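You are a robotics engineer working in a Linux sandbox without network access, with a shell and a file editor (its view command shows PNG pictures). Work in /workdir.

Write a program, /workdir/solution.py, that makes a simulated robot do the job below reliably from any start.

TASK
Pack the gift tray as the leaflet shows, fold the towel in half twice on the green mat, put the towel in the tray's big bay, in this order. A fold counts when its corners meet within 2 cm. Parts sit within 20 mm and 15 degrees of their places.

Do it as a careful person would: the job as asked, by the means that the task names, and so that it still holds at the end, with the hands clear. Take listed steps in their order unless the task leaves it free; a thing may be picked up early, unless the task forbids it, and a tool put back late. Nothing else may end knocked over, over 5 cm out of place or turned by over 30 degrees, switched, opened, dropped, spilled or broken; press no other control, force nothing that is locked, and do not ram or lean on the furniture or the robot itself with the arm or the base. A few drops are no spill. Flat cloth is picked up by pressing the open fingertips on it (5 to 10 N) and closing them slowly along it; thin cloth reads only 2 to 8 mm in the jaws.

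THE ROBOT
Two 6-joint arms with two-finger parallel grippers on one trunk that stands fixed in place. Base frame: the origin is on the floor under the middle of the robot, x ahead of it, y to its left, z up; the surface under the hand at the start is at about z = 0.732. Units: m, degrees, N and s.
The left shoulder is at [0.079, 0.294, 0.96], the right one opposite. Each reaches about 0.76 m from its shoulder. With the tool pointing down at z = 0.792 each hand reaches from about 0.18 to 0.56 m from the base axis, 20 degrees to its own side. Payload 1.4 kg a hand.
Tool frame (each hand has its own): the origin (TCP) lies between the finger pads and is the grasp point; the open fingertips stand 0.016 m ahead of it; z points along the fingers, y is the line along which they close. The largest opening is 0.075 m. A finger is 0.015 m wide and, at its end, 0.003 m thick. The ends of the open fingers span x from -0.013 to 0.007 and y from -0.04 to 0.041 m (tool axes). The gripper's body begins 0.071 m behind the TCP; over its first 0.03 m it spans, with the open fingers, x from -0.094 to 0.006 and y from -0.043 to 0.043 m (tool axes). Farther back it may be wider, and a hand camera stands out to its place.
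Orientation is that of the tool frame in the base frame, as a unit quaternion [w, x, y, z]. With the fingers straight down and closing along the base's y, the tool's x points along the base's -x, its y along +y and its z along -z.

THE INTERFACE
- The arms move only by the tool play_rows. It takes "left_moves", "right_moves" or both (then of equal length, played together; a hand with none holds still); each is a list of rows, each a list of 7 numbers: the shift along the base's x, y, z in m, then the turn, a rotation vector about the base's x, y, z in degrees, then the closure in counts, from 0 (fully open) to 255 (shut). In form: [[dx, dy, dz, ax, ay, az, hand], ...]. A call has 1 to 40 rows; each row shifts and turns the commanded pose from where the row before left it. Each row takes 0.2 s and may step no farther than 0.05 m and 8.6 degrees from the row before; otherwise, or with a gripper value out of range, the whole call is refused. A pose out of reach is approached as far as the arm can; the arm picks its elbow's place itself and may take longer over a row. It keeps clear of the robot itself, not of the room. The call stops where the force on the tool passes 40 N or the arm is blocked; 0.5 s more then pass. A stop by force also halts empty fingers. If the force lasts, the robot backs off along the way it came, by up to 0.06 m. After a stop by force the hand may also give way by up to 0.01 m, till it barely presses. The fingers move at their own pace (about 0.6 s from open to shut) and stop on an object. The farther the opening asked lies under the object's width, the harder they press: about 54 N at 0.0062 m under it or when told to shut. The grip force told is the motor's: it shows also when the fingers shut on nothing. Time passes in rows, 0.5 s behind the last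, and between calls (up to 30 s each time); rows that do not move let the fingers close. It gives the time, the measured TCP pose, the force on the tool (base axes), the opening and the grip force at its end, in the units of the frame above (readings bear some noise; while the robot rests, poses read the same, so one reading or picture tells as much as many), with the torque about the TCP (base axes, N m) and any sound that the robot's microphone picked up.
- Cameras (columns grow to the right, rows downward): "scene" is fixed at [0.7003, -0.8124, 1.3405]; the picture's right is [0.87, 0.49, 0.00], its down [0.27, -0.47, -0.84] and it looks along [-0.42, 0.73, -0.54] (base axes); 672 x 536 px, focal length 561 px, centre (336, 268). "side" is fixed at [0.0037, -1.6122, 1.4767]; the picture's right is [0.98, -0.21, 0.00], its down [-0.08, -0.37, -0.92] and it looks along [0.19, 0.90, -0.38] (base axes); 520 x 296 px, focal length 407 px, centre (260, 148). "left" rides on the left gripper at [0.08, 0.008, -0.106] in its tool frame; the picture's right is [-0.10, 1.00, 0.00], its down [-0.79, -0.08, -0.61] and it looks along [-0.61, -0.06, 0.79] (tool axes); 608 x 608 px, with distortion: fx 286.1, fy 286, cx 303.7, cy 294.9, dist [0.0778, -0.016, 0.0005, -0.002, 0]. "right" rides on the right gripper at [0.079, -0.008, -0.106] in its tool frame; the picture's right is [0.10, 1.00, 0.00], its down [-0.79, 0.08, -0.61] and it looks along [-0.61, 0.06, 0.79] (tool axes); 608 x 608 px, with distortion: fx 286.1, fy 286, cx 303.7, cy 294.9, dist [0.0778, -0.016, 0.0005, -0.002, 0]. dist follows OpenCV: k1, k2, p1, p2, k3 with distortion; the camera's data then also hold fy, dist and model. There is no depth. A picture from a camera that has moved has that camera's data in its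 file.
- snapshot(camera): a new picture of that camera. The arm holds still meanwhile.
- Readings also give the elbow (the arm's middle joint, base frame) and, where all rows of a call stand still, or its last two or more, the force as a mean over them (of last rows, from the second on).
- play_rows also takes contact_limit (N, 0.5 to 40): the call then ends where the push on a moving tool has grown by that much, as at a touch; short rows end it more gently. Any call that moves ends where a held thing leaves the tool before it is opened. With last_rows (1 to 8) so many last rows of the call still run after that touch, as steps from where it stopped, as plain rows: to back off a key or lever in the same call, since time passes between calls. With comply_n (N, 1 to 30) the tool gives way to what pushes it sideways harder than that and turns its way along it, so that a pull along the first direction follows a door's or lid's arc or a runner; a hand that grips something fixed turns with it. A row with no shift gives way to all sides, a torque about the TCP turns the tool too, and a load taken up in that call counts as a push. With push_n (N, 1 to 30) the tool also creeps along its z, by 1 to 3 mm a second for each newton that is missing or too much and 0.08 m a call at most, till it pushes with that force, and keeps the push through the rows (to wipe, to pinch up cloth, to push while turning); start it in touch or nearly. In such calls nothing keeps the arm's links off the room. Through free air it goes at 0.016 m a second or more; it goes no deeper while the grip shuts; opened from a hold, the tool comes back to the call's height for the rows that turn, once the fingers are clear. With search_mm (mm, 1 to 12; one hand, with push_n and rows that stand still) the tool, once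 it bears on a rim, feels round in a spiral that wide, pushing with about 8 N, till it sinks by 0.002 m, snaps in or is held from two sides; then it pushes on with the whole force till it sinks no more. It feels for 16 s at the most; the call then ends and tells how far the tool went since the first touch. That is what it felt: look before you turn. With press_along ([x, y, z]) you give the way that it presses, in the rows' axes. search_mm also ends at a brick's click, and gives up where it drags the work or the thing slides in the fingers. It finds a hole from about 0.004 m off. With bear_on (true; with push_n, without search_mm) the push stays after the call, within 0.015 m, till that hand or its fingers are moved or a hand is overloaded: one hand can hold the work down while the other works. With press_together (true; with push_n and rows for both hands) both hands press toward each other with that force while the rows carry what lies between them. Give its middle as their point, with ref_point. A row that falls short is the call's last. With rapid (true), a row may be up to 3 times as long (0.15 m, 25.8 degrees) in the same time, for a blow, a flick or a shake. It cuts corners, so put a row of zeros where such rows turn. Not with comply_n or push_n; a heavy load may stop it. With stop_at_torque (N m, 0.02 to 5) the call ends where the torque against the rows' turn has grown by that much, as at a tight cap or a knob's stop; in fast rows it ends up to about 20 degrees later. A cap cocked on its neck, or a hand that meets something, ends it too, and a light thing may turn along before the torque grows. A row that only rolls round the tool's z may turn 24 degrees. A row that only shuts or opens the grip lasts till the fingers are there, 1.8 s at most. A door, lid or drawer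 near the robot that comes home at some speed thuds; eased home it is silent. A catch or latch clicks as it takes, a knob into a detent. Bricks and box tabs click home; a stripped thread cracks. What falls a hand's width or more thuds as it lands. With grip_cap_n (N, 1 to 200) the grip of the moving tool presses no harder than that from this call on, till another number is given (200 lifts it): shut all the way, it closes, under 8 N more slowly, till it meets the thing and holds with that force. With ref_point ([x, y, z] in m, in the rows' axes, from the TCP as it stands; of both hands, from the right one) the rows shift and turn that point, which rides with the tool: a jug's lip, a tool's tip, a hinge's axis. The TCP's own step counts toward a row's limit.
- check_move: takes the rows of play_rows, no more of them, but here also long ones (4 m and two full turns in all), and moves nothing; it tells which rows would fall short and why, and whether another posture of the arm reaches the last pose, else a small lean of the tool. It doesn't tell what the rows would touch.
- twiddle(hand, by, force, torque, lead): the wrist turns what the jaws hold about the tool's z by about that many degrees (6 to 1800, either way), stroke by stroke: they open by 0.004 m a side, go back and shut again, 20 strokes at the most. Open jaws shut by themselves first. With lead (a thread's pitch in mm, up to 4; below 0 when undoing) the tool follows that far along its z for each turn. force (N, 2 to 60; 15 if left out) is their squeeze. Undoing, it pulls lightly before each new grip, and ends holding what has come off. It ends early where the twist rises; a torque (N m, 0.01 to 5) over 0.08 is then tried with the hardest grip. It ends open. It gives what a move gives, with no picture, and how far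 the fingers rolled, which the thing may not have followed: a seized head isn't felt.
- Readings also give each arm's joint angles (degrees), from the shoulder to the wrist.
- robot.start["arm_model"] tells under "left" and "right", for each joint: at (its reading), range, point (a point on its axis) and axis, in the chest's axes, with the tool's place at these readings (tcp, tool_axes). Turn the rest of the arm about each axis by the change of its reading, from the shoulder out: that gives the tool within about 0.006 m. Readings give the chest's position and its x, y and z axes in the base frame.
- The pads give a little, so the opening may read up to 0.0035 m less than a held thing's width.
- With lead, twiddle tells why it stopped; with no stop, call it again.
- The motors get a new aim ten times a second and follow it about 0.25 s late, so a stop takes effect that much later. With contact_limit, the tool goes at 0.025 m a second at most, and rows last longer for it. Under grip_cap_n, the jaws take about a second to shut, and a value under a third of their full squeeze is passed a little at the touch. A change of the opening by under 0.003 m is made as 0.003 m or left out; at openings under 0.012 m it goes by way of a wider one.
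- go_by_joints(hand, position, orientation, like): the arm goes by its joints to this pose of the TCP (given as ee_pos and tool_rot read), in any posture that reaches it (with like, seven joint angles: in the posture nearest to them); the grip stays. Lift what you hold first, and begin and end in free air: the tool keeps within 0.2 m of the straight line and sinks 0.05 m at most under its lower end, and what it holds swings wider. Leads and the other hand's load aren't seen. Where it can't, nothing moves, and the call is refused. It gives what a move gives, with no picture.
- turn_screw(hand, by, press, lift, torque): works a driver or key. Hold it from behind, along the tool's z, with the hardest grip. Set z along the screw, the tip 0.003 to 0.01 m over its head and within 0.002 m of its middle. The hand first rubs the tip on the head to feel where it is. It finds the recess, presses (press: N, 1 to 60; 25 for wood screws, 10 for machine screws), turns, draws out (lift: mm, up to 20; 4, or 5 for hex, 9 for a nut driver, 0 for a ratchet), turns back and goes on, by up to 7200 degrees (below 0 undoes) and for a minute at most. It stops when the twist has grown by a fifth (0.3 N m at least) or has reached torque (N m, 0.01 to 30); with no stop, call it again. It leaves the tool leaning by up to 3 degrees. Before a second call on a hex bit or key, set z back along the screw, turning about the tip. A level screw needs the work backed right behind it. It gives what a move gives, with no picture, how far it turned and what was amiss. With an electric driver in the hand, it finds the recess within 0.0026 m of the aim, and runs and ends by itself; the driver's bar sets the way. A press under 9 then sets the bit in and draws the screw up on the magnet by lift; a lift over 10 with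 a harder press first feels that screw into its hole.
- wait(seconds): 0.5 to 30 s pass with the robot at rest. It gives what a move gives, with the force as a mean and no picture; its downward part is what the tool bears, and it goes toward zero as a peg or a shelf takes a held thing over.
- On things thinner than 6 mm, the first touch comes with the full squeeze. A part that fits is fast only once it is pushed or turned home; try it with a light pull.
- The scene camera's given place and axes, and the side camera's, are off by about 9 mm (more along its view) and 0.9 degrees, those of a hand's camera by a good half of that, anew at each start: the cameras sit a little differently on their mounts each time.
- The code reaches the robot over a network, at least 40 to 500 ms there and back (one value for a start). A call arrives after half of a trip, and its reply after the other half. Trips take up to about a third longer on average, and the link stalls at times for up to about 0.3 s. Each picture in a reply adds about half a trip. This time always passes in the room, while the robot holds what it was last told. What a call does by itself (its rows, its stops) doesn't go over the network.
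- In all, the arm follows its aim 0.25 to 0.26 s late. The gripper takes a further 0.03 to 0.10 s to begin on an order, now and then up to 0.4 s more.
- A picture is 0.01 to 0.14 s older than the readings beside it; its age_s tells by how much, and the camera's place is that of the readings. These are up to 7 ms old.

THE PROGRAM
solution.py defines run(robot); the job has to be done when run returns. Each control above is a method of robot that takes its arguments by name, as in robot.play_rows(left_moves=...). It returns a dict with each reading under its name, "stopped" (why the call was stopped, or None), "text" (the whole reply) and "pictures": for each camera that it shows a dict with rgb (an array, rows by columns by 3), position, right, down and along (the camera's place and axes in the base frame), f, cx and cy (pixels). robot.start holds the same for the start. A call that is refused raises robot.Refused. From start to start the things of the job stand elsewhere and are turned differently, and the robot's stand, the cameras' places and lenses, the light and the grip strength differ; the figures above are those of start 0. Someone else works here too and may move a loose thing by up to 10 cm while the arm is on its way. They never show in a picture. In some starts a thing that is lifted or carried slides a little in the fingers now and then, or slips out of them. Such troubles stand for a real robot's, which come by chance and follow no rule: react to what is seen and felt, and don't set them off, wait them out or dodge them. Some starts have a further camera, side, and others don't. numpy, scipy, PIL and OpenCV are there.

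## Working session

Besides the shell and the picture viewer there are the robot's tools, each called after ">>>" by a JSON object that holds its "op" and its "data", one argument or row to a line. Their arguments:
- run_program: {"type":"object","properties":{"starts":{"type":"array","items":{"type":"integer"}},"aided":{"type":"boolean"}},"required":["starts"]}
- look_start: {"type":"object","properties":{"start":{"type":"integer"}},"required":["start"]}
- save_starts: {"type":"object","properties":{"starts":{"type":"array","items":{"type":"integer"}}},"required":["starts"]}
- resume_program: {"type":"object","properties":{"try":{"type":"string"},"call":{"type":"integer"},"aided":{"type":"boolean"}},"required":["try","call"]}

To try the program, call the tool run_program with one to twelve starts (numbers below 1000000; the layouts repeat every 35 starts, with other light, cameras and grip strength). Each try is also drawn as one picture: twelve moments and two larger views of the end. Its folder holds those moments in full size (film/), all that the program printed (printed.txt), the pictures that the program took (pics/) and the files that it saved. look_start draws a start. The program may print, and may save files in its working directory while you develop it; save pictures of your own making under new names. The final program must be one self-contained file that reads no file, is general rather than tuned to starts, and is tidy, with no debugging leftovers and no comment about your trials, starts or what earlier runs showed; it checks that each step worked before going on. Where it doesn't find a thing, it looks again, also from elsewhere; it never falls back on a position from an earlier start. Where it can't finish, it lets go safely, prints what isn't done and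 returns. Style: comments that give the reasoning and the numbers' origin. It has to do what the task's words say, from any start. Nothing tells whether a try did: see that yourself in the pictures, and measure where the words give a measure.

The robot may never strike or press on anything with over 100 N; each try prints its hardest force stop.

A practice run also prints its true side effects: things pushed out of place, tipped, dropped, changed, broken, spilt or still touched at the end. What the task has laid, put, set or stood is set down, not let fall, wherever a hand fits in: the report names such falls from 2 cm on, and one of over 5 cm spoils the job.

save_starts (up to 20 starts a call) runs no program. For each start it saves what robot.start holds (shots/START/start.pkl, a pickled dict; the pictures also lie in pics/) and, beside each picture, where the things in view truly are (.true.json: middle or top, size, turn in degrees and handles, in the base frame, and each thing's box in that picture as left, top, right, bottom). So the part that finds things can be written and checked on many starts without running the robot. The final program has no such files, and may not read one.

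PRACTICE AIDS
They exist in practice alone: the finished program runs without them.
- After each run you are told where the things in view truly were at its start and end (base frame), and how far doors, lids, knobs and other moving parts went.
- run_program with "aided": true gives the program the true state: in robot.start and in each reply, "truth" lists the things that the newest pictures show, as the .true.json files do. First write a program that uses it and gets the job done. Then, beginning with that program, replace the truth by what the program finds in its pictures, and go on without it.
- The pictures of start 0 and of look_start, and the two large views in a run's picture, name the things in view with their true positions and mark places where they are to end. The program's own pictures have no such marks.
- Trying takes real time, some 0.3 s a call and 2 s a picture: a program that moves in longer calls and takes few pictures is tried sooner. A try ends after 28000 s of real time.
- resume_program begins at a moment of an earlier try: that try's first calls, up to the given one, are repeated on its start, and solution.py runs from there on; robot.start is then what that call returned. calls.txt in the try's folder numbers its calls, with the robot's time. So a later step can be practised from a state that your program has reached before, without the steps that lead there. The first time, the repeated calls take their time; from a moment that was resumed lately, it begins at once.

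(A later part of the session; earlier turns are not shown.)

```bash
cd /workdir; wc -l src/*.py; cat src/k_towel.py
```

```text
   216 src/a_geom.py
   414 src/b_calib.py
   147 src/c_parts.py
    76 src/d_space.py
   233 src/e_arms.py
   115 src/f_survey.py
   220 src/g_sight.py
   256 src/h_scene.py
   219 src/i_plan.py
   220 src/j_pack.py
   414 src/k_towel.py
    44 src/l_job.py
  2574 total


# ---------------------------------------------------------------------------------------------
# The towel
# ---------------------------------------------------------------------------------------------

LAYER, LOOSE_LAYER = 0.0033, 0.006       # one layer of the towel, pressed and lying loose
OUTSIDE = 0.008          # the outer fingertip lands on the mat this far beyond the edge it pinches
LIFT = 0.020             # a pinched edge is first lifted this far
PRESS = {"push_n": 7, "press_along": [0, 0, -1]}      # in the middle of the range that picks up flat cloth
# By the number of layers: how far from the corner the edge is pinched; the opening it takes to
# gather all the layers; the least that the jaws read when they hold them; how far beyond the
# fingertips the edge comes to lie; whether the inner fingertip stays put while the jaws shut; and
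# the steps of letting go, each an opening and a rise, which leave the flap lying flat.
Bite = collections.namedtuple("Bite", "inset opening least flap pinned release")
BITES = {1: Bite(0.030, 0.032, 0.0015, 0.007, False, [(0.044, 0.07)]),
         2: Bite(0.040, 0.046, 0.0052, 0.026, True, [(0.015, 0.008), (0.031, 0.012), (0.057, 0.05)]),
         4: Bite(0.040, 0.074, 0.0098, 0.060, False, [(OPEN, 0.07)])}
DOUBLED_PLY = 0.00285    # squeezed hard, one layer reads less than this, unless it is bunched up
Hold = collections.namedtuple("Hold", "inset farthest")
# The towel's edges, by the way they face in its own axes. Two of them add up to a corner.
FAR, NEAR, LEFT, RIGHT = np.array([(1, 0), (-1, 0), (0, 1), (0, -1)])
CORNERS = list(itertools.product((-1, 1), repeat=2))
HOP_STEPS = 24
BAY_MIDDLE, BAY_HALF = np.array([0.0, 0.090]), np.array([0.130, 0.090])      # the big bay, in the tray's axes


def patch(origin, first, second, cells, spacing):
    """Points on a grid that reaches so many cells to both sides of its origin, along two directions."""
    u, v = np.mgrid[-cells[0]:cells[0] + 1, -cells[1]:cells[1] + 1] * spacing
    return origin + u[..., None] * first + v[..., None] * second


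def fingertips(tool):
    return carry(tool, (0, 0, FINGERTIP_Z))


def steepest_first(views, point):
    """The views that look down on a point within 53 degrees of the vertical."""
    slopes = [(-unit(point - view.camera[:3, 3])[2], view) for view in views]
    return [view for slope, view in sorted(slopes, key=lambda pair: -pair[0]) if slope > 0.6]


def hop(start, end, height):
    """Tool poses that take a pinched edge over: low, so that the layer below is not dragged along."""
    length = np.linalg.norm((end - start)[:2, 3])
    return [shifted(blend(start, end, share), min(height, 1.2 * share * length, (1 - share) * length) * UP)
            for share in np.linspace(0, 1, HOP_STEPS + 1)[1:]]


class Towel:
    """The towel on the mat: a rectangle with its x away from the robot, of one or more layers."""

    def __init__(self, scene):
        self.scene, self.arms = scene, scene.arms
        self.layers, self.half = 1, TOWEL_HALF
        self.frame, self.space, self.views, self.corners = None, None, [], {}

    def direction(self, facing):
        return self.frame[:3, :2] @ facing

    def corner(self, outward, along):
        return self.corners[tuple(outward + along)]

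    # ---- Seeing it

    def covers(self, view, points):
        """1 at points of the mat that a view shows under the towel, -1 at bare ones, 0 at hidden ones.

        Glare on the table is as white as the stripes, so off the mat only blue counts.
        """
        on_mat = (np.abs(carry(inverse(self.arms.calibration.mat), points)[..., :2]) < MAT_HALF - 0.002).all(-1)
        cloth, blue = (np.float32(view.clear * (2.0 * mask - 1)) for mask in (~(view.green | view.table | view.wood), view.blue))
        # A point is under the towel only if the towel is seen above it at all heights of the pile.
        levels = [view.project(points + height * UP) for height in (0.001, self.layers * LOOSE_LAYER - 0.001)]
        return np.min([np.where(on_mat, sample(cloth, pixels), sample(blue, pixels)) for pixels in levels], axis=0)

    def find_corner(self, views, guess, which):
        """The corner within 4 cm of a guess; None if no view shows one.

        A square of cloth with a bare border on two sides scores 1, a straight edge only 0.75.
        """
        points = patch(guess, *(self.frame[:3, :2] * which).T, (54, 54), 0.001)
        u, v = np.mgrid[-14:15, -14:15]
        inside, border = np.maximum(u, v) < 0, (np.maximum(u, v) > 0) & (np.maximum(u, v) < 7)
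        for view in steepest_first(views, guess):
            covered = self.covers(view, points)
            scores = sum(cv2.filter2D(np.float32(sign * covered > 0.5), -1, part / part.sum() / 2)
                         for sign, part in ((1, inside), (-1, border)))[14:-14, 14:-14]
            if scores.max() > 0.86:
                return points[14:-14, 14:-14][scores > scores.max() - 0.005].mean(0)
        return None

    def find_edge(self, views, point, outward):
        """Where the towel ends on a line through a point, within 2 cm of it; None if no view shows it."""
        points = patch(point, self.direction(outward), np.cross(UP, self.direction(outward)), (48, 24), 0.0005)
        for view in steepest_first(views, point):
            covered = self.covers(view, points).mean(1)
            k = covered.cumsum().argmax()
            if 8 <= k < len(covered) - 9 and covered[k - 8:k].mean() > 0.3 and covered[k + 1:k + 9].mean() < -0.3:
                return points[k:k + 2].mean((0, 1))
        return None

    def measure(self):
        """Look at the towel from above, find its rectangle, and then each of the corners."""
        self.space, self.views = self.scene.space(), []

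        def look_at(spot, distance):
            self.views += filter(None, [self.scene.look_at(spot, distance, steep=True)])

        for side in (LEFT, RIGHT):
            look_at(carry(self.frame, np.r_[0.6 * side * self.half, 0]), 0.28)
        points = np.dstack([TABLE_GRID.points, np.full(TABLE_GRID.shape, MAT_Z)])
        covered = sum((self.covers(view, points) for view in self.views), np.zeros(TABLE_GRID.shape))
        covered[(np.abs(TABLE_GRID.local(self.arms.calibration.mat)) > MAT_HALF + 0.005).any(-1)] = -0.5
        x, y, yaw = find_rectangle(covered, self.half, yaw_of(self.frame) + np.arange(-30, 31, 2))
        self.frame = flat_pose(x, y, MAT_Z, yaw)
        beyond = (np.abs(TABLE_GRID.local(self.frame)) - self.half).max(-1)
        if max(np.sum(covered[beyond < -0.012] < -0.5), np.sum(covered[beyond > 0.02] > 0.5)) > 0.03 * np.sum(beyond < 0):
            raise Trouble("the towel does not lie on the mat as it should")
        for which in CORNERS:
            guess = carry(self.frame, np.r_[which * self.half, 0])
            if self.find_corner(self.views, guess, which) is None:
                look_at(guess, 0.2)
            self.corners[which] = guess
            self.update_corner(self.views, which)

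    def edge_point(self, outward, along):
        """The point of the edge that faces `outward` that is a bite's inset from the edge `along`."""
        point = self.corner(outward, along) - BITES[self.layers].inset * self.direction(along)
        found = self.find_edge(self.views, point, outward)
        return point if found is None else found

    def update_corner(self, views, which):
        """Where layers lie askew, their corner is taken to be where their outermost edges cross."""
        found = self.find_corner(views, self.corners[tuple(which)], which)
        corner = self.corners[tuple(which)] if found is None else found
        for outward, along in itertools.permutations(np.diag(which)):
            point = corner - 0.02 * self.direction(along)
            edge = self.find_edge(views, point, outward)
            corner = corner if edge is None else corner + edge - point
        self.corners[tuple(which)] = corner

    # ---- Holding it

    def usable(self, hand, tool, opening):
        """Whether the arm can come down to this pose at the cloth."""
        path = self.arms.reach(hand, [shifted(tool, height * UP) for height in (0.0, 0.008, 0.05)], room=3.0)
        return path is not None and all(self.arms.headroom(hand, joints, self.space, margin, width) > 0 for joints, margin, width
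                                        in zip(path[1:], (0.004, TRAVEL_MARGIN), (opening, OPEN)))

    def pinch_pose(self, hand, outward, along, skews):
        """The pose in which a hand pinches an edge, facing along it, and its skew.

        The hand is banked so that one fingertip is on the mat and the other on the cloth. It is
        tilted, and turned outwards by a skew, as far as the arm needs to reach.
        """
        opening, side = BITES[self.layers].opening, outward[1] * along[0] - outward[0] * along[1]
        point = self.edge_point(outward, along) + (0.001 + self.layers * LAYER / 2) * UP
        bank = math.degrees(math.asin(self.layers * LAYER / opening))
        for skew, tilt in sorted(itertools.product(skews, range(-24, 45, 4)), key=lambda a: a[0] + 1.2 * abs(a[1] - 8)):
            closing = rot_z(-side * skew) @ self.direction(outward)
            tool = tip_pose(point + (OUTSIDE - opening / 2) * closing,
                            math.degrees(math.atan2(closing[1], closing[0])) + 90 * side, tilt, side * bank)
            if self.usable(hand, tool, opening):
                return tool, skew
        raise Trouble(f"the {hand} hand cannot reach the towel's edge")

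    def gather(self, hands, outward, **options):
        """Shut the jaws step by step; tells why it stopped.

        For a pinned bite the hand follows its outer finger, so that the inner one does not draw the
        upper layer along. The steps are 4 mm, but 6 under 12 mm, where a small one may be left out.
        """
        arms, bite, poses = self.arms, BITES[self.layers], {}
        steps = np.r_[np.arange(max(arms.opening[hand] for hand in hands) - 0.004, 0.011, -0.004), 0.006, 0, 0]
        steps = np.repeat(steps, 1 + bite.pinned)      # the hand follows a row after each step
        for hand in hands:
            way = arms.tool(hand)[:3, 1] * np.sign(arms.tool(hand)[:3, 1] @ self.direction(outward))
            changes = np.minimum(np.maximum(steps[:-1], bite.least) - arms.opening[hand], 0)
            poses[hand] = [pose(bite.pinned * change / 2 * way) for change in np.r_[0, 0, changes]]
        return arms.send(poses, dict.fromkeys(hands, steps), **options)

    def pinch(self, outward, corners, tools, choosy=False):
        """Gather an edge between the fingertips and lift it a little; returns how each hand holds it.

        None if one holds nothing or, if choosy, a bunch, of which it is not known how far it unrolls.
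        """
        arms, bite, hands = self.arms, BITES[self.layers], list(tools)
        for hand in HANDS:
            if hand != hands[0]:
                arms.travel(hand, PARKED[hand], self.space)
        for hand, along in corners.items():
            arms.travel(hand, arms.reach(hand, [shifted(tools[hand], 0.05 * UP)])[0], self.space)
            planned, view = self.edge_point(outward, along), self.scene.look(hand)
            seen = self.find_edge([view], planned, outward)
            if seen is not None and np.linalg.norm(seen - planned) > 0.012:
                return None
        arms.grip(hands, bite.opening, rows=2)
        for height in (0.008, 0.008, 0.0):
            arms.move({hand: [shifted(tool, height * UP)] for hand, tool in tools.items()}, pace=0.3)
        arms.grip(hands, bite.opening, rows=5, **PRESS)
        insets = {hand: (self.corner(outward, along) - fingertips(arms.tool(hand))) @ self.direction(along)
                  for hand, along in corners.items()}
        if self.gather(hands, outward):      # the press stays while the jaws shut, unless a stop ends it
            self.gather(hands, outward, **PRESS)
        track = {hand: [fingertips(arms.tool(hand))] for hand in hands}
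        for _ in range(2):      # the first stroke may do no more than take back the press
            arms.move({hand: [shifted(arms.tool(hand), (tools[hand][2, 3] + LIFT - arms.tool(hand)[2, 3]) * UP)]
                       for hand in hands}, pace=0.3)
            for hand in hands:
                track[hand].append(fingertips(arms.tool(hand)))
        bunched = any(arms.opening[hand] > DOUBLED_PLY and arms.squeeze[hand] > 30 for hand in hands)
        if self.holds(hands) and not (choosy and bunched):
            return {hand: Hold(insets[hand], max(track[hand], key=self.direction(outward).dot)) for hand in hands}
        self.let_go(tools)
        return None

    def holds(self, hands):
        return all(self.arms.opening[hand] > BITES[self.layers].least and self.arms.squeeze[hand] > HOLDING for hand in hands)

    def let_go(self, tools):
        """Lay the pinched cloth down at these poses, open the jaws slowly and rise from it."""
        arms = self.arms
        for _ in range(2):
            arms.move({hand: [tool] for hand, tool in tools.items()}, pace=0.3)
        for opening, height in BITES[self.layers].release:
            arms.grip(list(tools), opening, rows=4)
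            for hand in tools:
                arms.rise(hand, height)

    def left_behind(self, view, outward, along):
        """Whether a view shows cloth still lying at a corner that should have been lifted."""
        inward = -self.direction(outward), -self.direction(along)
        return self.covers(view, patch(self.corner(outward, along) + 0.012 * sum(inward), *inward, (8, 8), 0.001)).mean() > 0.6

    # ---- Folding it

    def landing_point(self, outward, along, inset, flap):
        """Where the fingertips have to go for the corner they hold to meet the opposite one."""
        offset = self.direction(flap * outward - inset * along)
        return self.corner(-outward, along) + offset + (0.007 + self.layers * LAYER) * UP

    def flap(self, outward, along, hold):
        """How far beyond the fingertips a held edge will come to lie.

        A single layer is gathered now more, now less. But the pinch draws it taut, so what is
        missing between the opposite edge and the fingertips is in the jaws; 0.7 of that unrolls.
        """
        if self.layers > 1:
            return BITES[self.layers].flap
        taut = (hold.farthest - self.corner(-outward, along)) @ self.direction(outward)
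        return 0.7 * np.clip(2 * np.abs(outward) @ self.half - taut, 0.010, 0.032)

    def landing_pose(self, hand, outward, along, start, skew, height):
        """The pose in which a hand lays the edge it has pinched on the opposite one.

        Turned over, the cloth has its skew mirrored. The hand leans so that the edge falls outwards.
        """
        side, across = outward[1] * along[0] - outward[0] * along[1], self.direction(outward)
        point = self.landing_point(outward, along, BITES[self.layers].inset, BITES[self.layers].flap)
        heading = math.degrees(math.atan2(across[1], across[0]))
        options = itertools.product(range(-10, 50, 5), range(-40, 25, 5), range(-24, 45, 4))
        for turn, bank, tilt in sorted(options, key=lambda a: 1.5 * abs(a[0] - skew) + abs(a[1] - 15) + abs(a[2] - 8)):
            tool = tip_pose(point, heading + side * (90 + turn), tilt, -side * bank)
            if self.usable(hand, tool, 0.03) and self.arms.reach(hand, hop(start, tool, height), -1.0) is not None:
                return tool
        raise Trouble(f"the {hand} hand cannot lay the towel's edge down")

    def draw_in(self):
        """Pull the towel along the mat by its pinched left end; returns the pose for laying it back.

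        Its right end should come 3 cm inside the mat, since a fingertip that lands beside the mat
        catches on its rim, and within 0.43 m of the left shoulder, since farther out that hand cannot
        lean as it should. The pull is straight away from the towel's middle, so that it does not turn.
        """
        arms, tools = self.arms, [shifted(self.arms.tool("left"), -LIFT * UP)]
        step = 0.01 * unit((fingertips(tools[0]) - self.frame[:3, 3]) * (1, 1, 0))
        while True:
            end = self.corner(RIGHT, NEAR)
            end_y, crease_y = carry(inverse(arms.calibration.mat), [end, self.frame[:3, 3]])[:, 1]
            enough = end_y > 0.03 - MAT_HALF[1] and np.linalg.norm((end - ARM_BASE["left"])[:2]) < 0.43
            # Close to the robot, the hand has to tilt back.
            turns = (rotation(back * self.direction(LEFT)) @ tools[-1][:3, :3] for back in range(0, 13, 2))
            options = (pose(fingertips(tools[-1]) + step - FINGERTIP_Z * axes[:, 2], axes) for axes in turns)
            tool = next((tool for tool in options if self.usable("left", tool, 0.03)), None)
            if enough or crease_y > MAT_HALF[1] - 0.03 or tool is None:
                break
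            tools.append(tool)
            self.frame = shifted(self.frame, step)
            self.corners = {which: corner + step for which, corner in self.corners.items()}
        arms.move({"left": [shifted(tool, LIFT * UP) for tool in tools]}, pace=0.2)
        return tools[-1]

    def try_to_fold(self, outward, corners, skews, height, bias, choosy):
        """One attempt at a fold. If the cloth is not held, it is laid back; tells whether it is over."""
        arms, starts, skew = self.arms, {}, {}
        for hand, along in corners.items():
            starts[hand], skew[hand] = self.pinch_pose(hand, outward, along, skews)
        holds = self.pinch(outward, corners, starts, choosy)
        if holds is None:
            return False
        if self.layers > 1:
            starts["left"] = self.draw_in()
        ends = {hand: self.landing_pose(hand, outward, along, starts[hand], skew[hand], height)
                for hand, along in corners.items()}
        paths = {hand: hop(arms.tool(hand), ends[hand], height) for hand in corners}
        last = round(0.075 / self.half[abs(outward[1])] / 2 * HOP_STEPS)      # the steps of the last 75 mm
        arms.move({hand: path[:-last] for hand, path in paths.items()}, pace=0.4)
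        # The lower layer slides on the mat as it is pinched and lifted, so see where it is now.
        shifts, lost = {}, not self.holds(corners)
        for hand, along in corners.items():
            view = self.scene.look(hand)
            self.update_corner([view], along - outward)
            lost |= self.left_behind(view, outward, along)
            landing = self.landing_point(outward, along, holds[hand].inset, self.flap(outward, along, holds[hand]))
            shifts[hand] = (landing + self.direction(bias(hand, starts[hand])) - fingertips(ends[hand])) * (1, 1, 0)
        if lost:
            arms.move({hand: hop(arms.tool(hand), starts[hand], 0.02) for hand in corners}, pace=0.4)
            self.let_go(starts)
            return False
        for hand, shift in shifts.items():
            paths[hand] = [shifted(tool, share * shift) for tool, share in zip(paths[hand][-last:], np.linspace(0.4, 1, last))]
        arms.move(paths, pace=0.3)
        self.let_go({hand: path[-1] for hand, path in paths.items()})
        return True

    def fold(self, outward, corners, skews, height, bias):
        """Take the edge that faces `outward` over to the opposite one; each hand holds one corner."""
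        for attempt in range(6):
            if self.try_to_fold(outward, corners, skews, height, bias, self.layers == 1 and attempt < 3):
                break
            self.measure()
        else:
            raise Trouble("the towel could not be held")
        self.frame = shifted(self.frame, -self.direction(outward * self.half / 2))
        self.layers, self.half = 2 * self.layers, self.half * (1 - np.abs(outward) / 2)
        self.measure()

    def fold_first(self):
        """The far edge onto the near one, with both hands.

        The upper layer is laid a little to the right, as the second fold will push its left edge out
        by 16 mm on the inside of the bend. A tilted hand holds the cloth nearer its corner than its
        fingertips tell, by 0.1 mm a degree. The hands part by 5 mm to take up slack.
        """
        def bias(hand, start):
            tilt = math.degrees(math.asin(-start[2, 0]))
            return 0.014 * RIGHT + 0.008 * NEAR if hand == "right" else (0.0085 + 0.0001 * tilt) * RIGHT + 0.002 * NEAR

        self.frame = self.arms.calibration.mat
        self.measure()
        self.fold(FAR, {"right": RIGHT, "left": LEFT}, range(0, 50, 5), 0.055, bias)

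    def fold_second(self):
        """The left end onto the right one, held near its loose corners."""
        self.fold(LEFT, {"left": NEAR}, [0], 0.08, lambda *_: 0.003 * RIGHT + 0.001 * NEAR)

    # ---- Putting it in the tray

    def hanging_pose(self, point, heading, lean=0):
        """The pose in which the right hand holds the towel at this point, as near to this lean as it can."""
        options = itertools.product(range(-20, 50, 5), range(-45, 46, 5))
        for tilt, bank in sorted(options, key=lambda a: abs(a[0] - 5) + abs(a[1] - lean)):
            tool = tip_pose(point, heading, tilt, bank)
            joints = self.arms.reach("right", [tool], room=4.0)
            if joints is not None and self.arms.headroom("right", joints[0], self.space, 0.004, 0.012) > 0:
                return tool
        raise Trouble("the right hand cannot carry the towel to the tray")

    def try_to_lift(self):
        """Pinch the end with the four corners and peel it up; tells whether the towel hangs from the hand."""
        arms, tools = self.arms, {"right": self.pinch_pose("right", RIGHT, NEAR, [0])[0]}
        spot = self.edge_point(RIGHT, NEAR) + self.direction(0.09 * LEFT)
        peeled, hanging = (self.hanging_pose(spot + height * UP, yaw_of(self.frame)) for height in (0.075, 0.205))
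        if self.pinch(RIGHT, {"right": NEAR}, tools) is None:
            return False
        arms.move({"right": [peeled]}, pace=0.4)
        if self.left_behind(self.scene.look("right"), RIGHT, NEAR) or not self.holds(["right"]):
            self.let_go(tools)
            return False
        arms.move({"right": [hanging]}, pace=0.5)
        return True

    def stow(self):
        """Lay the hanging towel along the big bay, its crease first, so that the corners stay together."""
        arms, tray, bite = self.arms, self.arms.calibration.tray, BITES[self.layers]
        # The towel hangs with its middle under the jaws, and ends with its middle in that of the bay.
        x, y = self.half[1] - bite.flap - 0.003, BAY_MIDDLE[1] - self.half[0] + bite.inset
        way = [(x - 0.125, BAY_MIDDLE[1], 0.2, 0), (x - 0.125, BAY_MIDDLE[1], 0.145, 0), (x, y, 0.028, 12)]
        over, touching, laid = (self.hanging_pose(carry(tray, point), yaw_of(tray) + 90, lean) for *point, lean in way)
        for _ in range(4):
            if self.try_to_lift():
                break
            self.measure()
        else:
            raise Trouble("the folded towel could not be held")
        arms.follow({"right": joint_line(arms.joints["right"], arms.reach("right", [over])[0])}, pace=0.5)
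        arms.move({"right": pose_line(over, touching, laid)[1:]}, pace=0.3)
        self.let_go({"right": laid})
        self.check_stowed()

    def check_stowed(self):
        """The folded towel has to hide its own area of the bay's floor, and nothing of the rim."""
        tray = self.arms.calibration.tray
        view = self.scene.look_at(carry(tray, np.r_[BAY_MIDDLE, 0]), 0.28, steep=True) or self.scene.look("right")
        cells = patch(np.r_[BAY_MIDDLE, TRAY_TOP_Z - TRAY_FLOOR_Z], *np.eye(3)[:2], (53, 37), 0.0025)
        beyond = (np.abs(cells[..., :2] - BAY_MIDDLE) - BAY_HALF).max(-1)
        pale = view.shares[..., 2] - view.shares[..., 0] > -0.03      # blue or white, unlike wood
        on_rim, inside = (sample(np.float32(mask), view.project(carry(tray, cells - drop * UP)))
                          for mask, drop in ((view.blue, 0.0), (pale, 0.014)))
        share = inside[beyond < 0].mean() * BAY_HALF.prod() / self.half.prod()
        if on_rim[beyond > 0].mean() > 0.1 or not 0.85 < share < 1.3:
            raise Trouble("the towel does not lie folded in the big bay")
```

```bash
cd /workdir; cat src/e_arms.py; cat src/l_job.py
```

```text
# ---------------------------------------------------------------------------------------------
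# Moving the arms
# ---------------------------------------------------------------------------------------------

ROW_SHIFT, ROW_TURN = 0.040, 7.0     # per row at full pace, safely under 0.05 m and 8.6 degrees
STRETCHED_ELBOW = 50.0
HOLDING = 3.0                        # N of grip; open jaws read under 1
TRAVEL_MARGIN = 0.010                # the hand trails its path by about this much at full pace


def joint_line(*corners):
    """Joint angles along straight lines between the corners, at most 2 degrees apart."""
    return np.vstack([np.linspace(a, b, 2 + int(np.abs(b - a).max() / 2))
                      for a, b in zip(corners, corners[1:])])


def pose_line(*corners):
    """Poses along straight lines between the corners, at most 8 mm and 3 degrees apart."""
    poses = [corners[0]]
    for a, b in zip(corners, corners[1:]):
        distance, angle = gap(a, b)
        count = 1 + int(max(distance / 0.008, angle / 3))
        poses += [blend(a, b, k / count) for k in range(1, count + 1)]
    return poses


class Arms:
    """Both arms, commanded in true coordinates.

    Every move is reckoned from where the readings put the arm, so errors of tracking never add up.
    """

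    def __init__(self, robot):
        self.robot = robot
        self.calibration = Calibration()
        self.joints, self.opening, self.squeeze, self.force = {}, {}, {}, {}
        self.slack = {hand: np.zeros(6) for hand in HANDS}
        self.asked_opening = {hand: OPEN for hand in HANDS}
        self.gains = {hand: np.ones(3) for hand in HANDS}      # each camera's white balance
        self.read(robot.start)

    def read(self, reply):
        for hand in HANDS:
            joints = np.delete(reply[hand + "_joint angles"], 2)
            moved = joints - self.joints.get(hand, joints)
            self.slack[hand] = np.where(abs(moved) > 0.25, -BACKLASH * np.sign(moved), self.slack[hand])
            self.joints[hand] = joints
            self.opening[hand] = reply[hand + "_gripper_width"]
            self.squeeze[hand] = reply[hand + "_grasp_force"]
            self.force[hand] = np.array(reply[hand + "_contact_force"])

    def tool(self, hand):
        return self.calibration.true_tool(hand, self.joints[hand], self.slack[hand])

    def reach(self, hand, tools, room=1.0):
        """The joint angles along a run of tool poses; None if the arm cannot follow it."""
        path = []
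        for tool in tools:
            joints = self.calibration.joints_for(hand, tool)
            if joint_room(joints) < room or (path and np.abs(joints - path[-1]).max() > 60):
                return None
            path.append(joints)

    def above(self, hand, tool, height):
        """The pose that much higher, drawn in a little if the arm is at full stretch; else None."""
        inward = unit((ARM_BASE[hand] - tool[:3, 3]) * (1, 1, 0))
        poses = (shifted(tool, height * UP + pull * inward) for pull in np.arange(0, 0.005 + abs(height) / 3, 0.003))
        return next((lifted for lifted in poses if self.reach(hand, [lifted]) is not None), None)

    def headroom(self, hand, joints, space, margin, opening, load=()):
        """How far the arm, and a load given in tool axes, stay above things within the margin."""
        tool = self.calibration.true_tool(hand, joints)
        links = carry(tool @ inverse(arm_chain(hand, joints)[0]), link_points(hand, joints))
        own = np.vstack([hand_points(round(opening, 3)), np.reshape(load, (-1, 3))])
        points = np.vstack([carry(tool, own), links])
        low, high = OTHER_ARM[hand]
        return -1.0 if ((points > low) & (points < high)).all(1).any() else space.headroom(points, margin)

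    def is_free(self, hand, path, space, opening, load=()):
        """Whether a path keeps its distance, which may shrink within 6 degrees of its ends."""
        from_ends = np.minimum(np.abs(path - path[0]).max(1), np.abs(path - path[-1]).max(1))
        for k in np.argsort(np.arange(len(path)) % 5, kind="stable"):     # coarse first
            margin = TRAVEL_MARGIN if from_ends[k] > 6 else 0.0
            if from_ends[k] > 1 and self.headroom(hand, path[k], space, margin, opening, load) < margin:
                return False
        return True

    def send(self, poses, openings, **options):
        """Play rows through the given poses (as the robot reads them); tells why it stopped."""
        rows = {}
        for hand, run in poses.items():
            closures = np.interp(openings[hand], (0, OPEN), (255, 0))
            rows[hand] = [[*map(float, b[:3, 3] - a[:3, 3]),
                           *map(float, rotation_vector(b[:3, :3] @ a[:3, :3].T)), round(closure)]
                          for a, b, closure in zip(run, run[1:], map(float, closures))]
            self.asked_opening[hand] = openings[hand][-1]
        for first in range(0, max(map(len, rows.values())), 40):
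            reply = self.robot.play_rows(
                **{hand + "_moves": rows[hand][first:first + 40] for hand in rows}, **options)
            self.read(reply)
            if reply["stopped"]:
                return reply["stopped"]
        return None

    def follow(self, paths, pace=1.0, opening=None, **options):
        """Follow joint paths of equal length, starting and ending gently."""
        paths = {hand: np.vstack([self.joints[hand], path]) for hand, path in paths.items()}
        steps = []
        for hand, path in paths.items():
            poses = [arm_chain(hand, joints)[0] for joints in path]
            gaps = np.array([gap(a, b) for a, b in zip(poses, poses[1:])])
            steps.append((gaps / (ROW_SHIFT, ROW_TURN)).max(1) / pace + 1e-9)
        progress = np.r_[0, np.max(steps, axis=0).cumsum()]
        # A row at the end lets the arm come to rest; stretched out, it swings for a second more.
        stretched = min(path[-1, 2] for path in paths.values()) < STRETCHED_ELBOW
        rows = np.r_[0, 0.5, np.ones(int(progress[-1])), 0.5, np.zeros(6 if stretched else 1)].cumsum()
        rows *= progress[-1] / rows[-1]
        poses, openings = {}, {}
        for hand, path in paths.items():
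            joints = np.array([np.interp(rows, progress, column) for column in path.T]).T
            poses[hand] = [arm_chain(hand, row)[0] for row in joints]
            openings[hand] = [self.asked_opening[hand] if opening is None else opening] * (len(rows) - 1)
        return self.send(poses, openings, **options)

    def move(self, runs, pace=0.5, **options):
        """Take each tool in a straight line through its poses; tells why it stopped."""
        count = max(len(pose_line(self.tool(hand), run[0])) for hand, run in runs.items())
        paths = {}
        for hand, run in runs.items():
            lead_in = [blend(self.tool(hand), run[0], k / count) for k in range(1, count)]
            paths[hand] = self.reach(hand, lead_in + list(run), room=-3.0)
            if paths[hand] is None:
                raise Trouble(f"the {hand} arm cannot reach where it should go")
        return self.follow(paths, pace, **options)

    def arrive(self, hand, goal, strokes=3):
        """Go slowly to a pose near things; tells whether nothing kept the tool from getting there.

        Friction leaves a stroke up to 5 mm off, with the arm stretched up to 15 mm, so more strokes
        follow. A stroke that ends much farther off has met something.
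        """
        stretched = int(self.joints[hand][2] < STRETCHED_ELBOW)
        limit = 0.020 if stretched else 0.012
        for _ in range(strokes + stretched):
            distance, angle = gap(self.tool(hand), goal)
            if distance < 0.15 * limit and angle < 1.5:
                break
            if self.move({hand: [goal]}, pace=0.2) or gap(self.tool(hand), goal)[0] > limit:
                return False
        return self.tool(hand)[2, 3] - goal[2, 3] < limit / 2

    def rise(self, hand, height, pace=0.3):
        """Lift or lower the hand, as far as it can be; tells why it stopped."""
        tools = [self.above(hand, self.tool(hand), step) for step in np.linspace(0, height, 7)[1:]]
        tools = [tool for tool in tools if tool is not None]
        return self.move({hand: tools}, pace) if tools else None

    def grip(self, hands, opening, rows=1, **options):
        """Change the opening over a number of rows while the hands stand still."""
        return self.send({hand: [np.eye(4)] * (rows + 1) for hand in hands},
                         {hand: np.linspace(self.asked_opening[hand], opening, rows + 1)[1:]
                          for hand in hands}, **options)

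    def route(self, hand, goal, space, opening):
        """A free joint path to the goal: straight if possible, else with the arm drawn up and aside."""
        start = self.joints[hand]

        def aside(joints, up, out=0, swing=0):
            joints = joints + up * np.array([0, -1, 0.3, 0.4, 0, 0]) + (swing, out, -out, 0, 0, 0)
            return np.clip(joints, JOINT_RANGE[:, 0] + 2, JOINT_RANGE[:, 1] - 2)

        steps = sorted(itertools.product((8, 16, 0, 28), (0, 12, 24, -12), (0, 8, 20, -10)), key=np.linalg.norm)
        detours = [[aside((start + goal) / 2, up)] for up in (0, 8, 16)]
        detours += [[aside(start, *step), aside(goal, *step)] for step in steps]
        detours += [[aside(start, *step), PARKED[hand], aside(goal, *step)] for step in steps]
        paths = (joint_line(start, *detour, goal) for detour in detours)
        return next((path for path in paths if self.is_free(hand, path, space, opening)), None)

    def travel(self, hand, goal, space, opening=OPEN):
        """Take the empty hand through free air to these joint angles."""
        if np.abs(goal - self.joints[hand]).max() < 1 and abs(opening - self.opening[hand]) < 0.004:
            return
        for _ in range(2):
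            path = self.route(hand, goal, space, max(opening, self.opening[hand]))
            if path is None:
                raise Trouble(f"the {hand} arm finds no free way")
            stopped = self.follow({hand: path}, opening=opening)
            if not stopped and gap(self.tool(hand), self.calibration.true_tool(hand, goal))[0] < 0.02:
                return
        raise Trouble(f"the {hand} arm was stopped on its way")

    def picture(self, hand):
        view = View(self.robot.snapshot(camera=hand)["pictures"][hand], hand, self.joints[hand],
                    self.slack[hand], self.opening[hand])
        return self.prepare(view)

    def prepare(self, view):
        view.classify(self.gains[view.hand])
        view.mask_hand(self.calibration.mount(view.hand))
        self.calibration.locate(view)
        return view


def posture(hand, x, y, z, heading, tilt, bank):
    return solve_arm(hand, pose((x, y, z), tool_axes(heading, tilt, bank)))


# Out of the other arm's way and high above everything, in front of the own shoulder.
PARKED = {"left": posture("left", 0.29, 0.31, 0.97, 0, 5, 0),
          "right": posture("right", 0.28, -0.42, 0.97, -25, 5, 0)}


def parking_box(hand):
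    """The corners of a box around the parked hand and its wrist, with 2 cm to spare."""
    points = np.vstack([carry(arm_chain(hand, PARKED[hand])[0], hand_points(OPEN)), link_points(hand, PARKED[hand])])
    return points.min(0) - 0.02, points.max(0) + 0.02


OTHER_ARM = {"left": parking_box("right"), "right": parking_box("left")}

# Where the arms look from before anything is known (x, y, z, heading, tilt, bank): high and near
# the robot. Together these views cover the table and turn every joint both ways.
SURVEY = {"left": [(0.42, 0.30, 1.02, 25, 25, 0), (0.44, 0.20, 1.00, -10, 25, 0),
                   (0.48, 0.29, 0.93, -35, 15, -10), (0.45, 0.06, 0.86, -65, 25, -20),
                   (0.23, 0.03, 0.87, -10, 15, -10), (0.34, 0.20, 1.00, -45, 40, 5),
                   (0.23, 0.23, 0.87, 5, -25, -20), (0.30, 0.26, 0.97, 30, 0, 0)],
          "right": [(0.42, -0.15, 1.00, 10, 25, 0), (0.46, 0.00, 0.98, 95, 35, 0),
                    (0.32, -0.21, 0.92, 95, 10, -30), (0.34, -0.33, 0.87, 70, 30, 15),
                    (0.42, -0.54, 0.90, 35, 15, 0), (0.40, -0.42, 1.00, -15, 20, 0),
                    (0.30, -0.24, 0.88, -65, -5, 30)]}


# ---------------------------------------------------------------------------------------------
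# The job
# ---------------------------------------------------------------------------------------------

def check_tray(scene):
    """Look over the packed parts, since one may have pushed another, and set right what is amiss."""
    for _ in range(3):
        view = scene.look_at(carry(scene.arms.calibration.tray, (0.02, -0.09, 0)), 0.28, steep=True)
        if view is None or all(scene.recheck(part, view) and scene.is_packed(part) for part in scene.parts):
            return
        for part in scene.parts:
            pack(scene, part)


def withdraw(scene):
    """Set down what a hand still holds, and take both hands well clear."""
    arms, space = scene.arms, scene.space()
    for hand in HANDS:
        with contextlib.suppress(Trouble, arms.robot.Refused):
            if arms.squeeze[hand] > HOLDING:
                arms.rise(hand, 0.015 - space.headroom(carry(arms.tool(hand), hand_points(OPEN)), 0.0), pace=0.2)
                arms.grip([hand], OPEN, rows=4)
            if arms.tool(hand)[2, 3] < SAFE_Z - 0.01:
                arms.rise(hand, SAFE_Z - arms.tool(hand)[2, 3])
            arms.travel(hand, PARKED[hand], space)


def run(robot):
    scene = Scene(Arms(robot))
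    towel = Towel(scene)
    steps = [("finding the things", scene.explore)]
    steps += [(f"packing the {part.name}", functools.partial(pack, scene, part)) for part in scene.parts]
    steps += [("checking the tray", functools.partial(check_tray, scene)), ("the first fold", towel.fold_first),
              ("the second fold", towel.fold_second), ("putting the towel in the big bay", towel.stow)]
    try:
        while steps:
            steps[0][1]()
            steps.pop(0)
    except (Trouble, robot.Refused) as trouble:
        print(f"Stopped because {trouble}. Not done: {', '.join(name for name, _ in steps)}.")
    finally:
        withdraw(scene)
```

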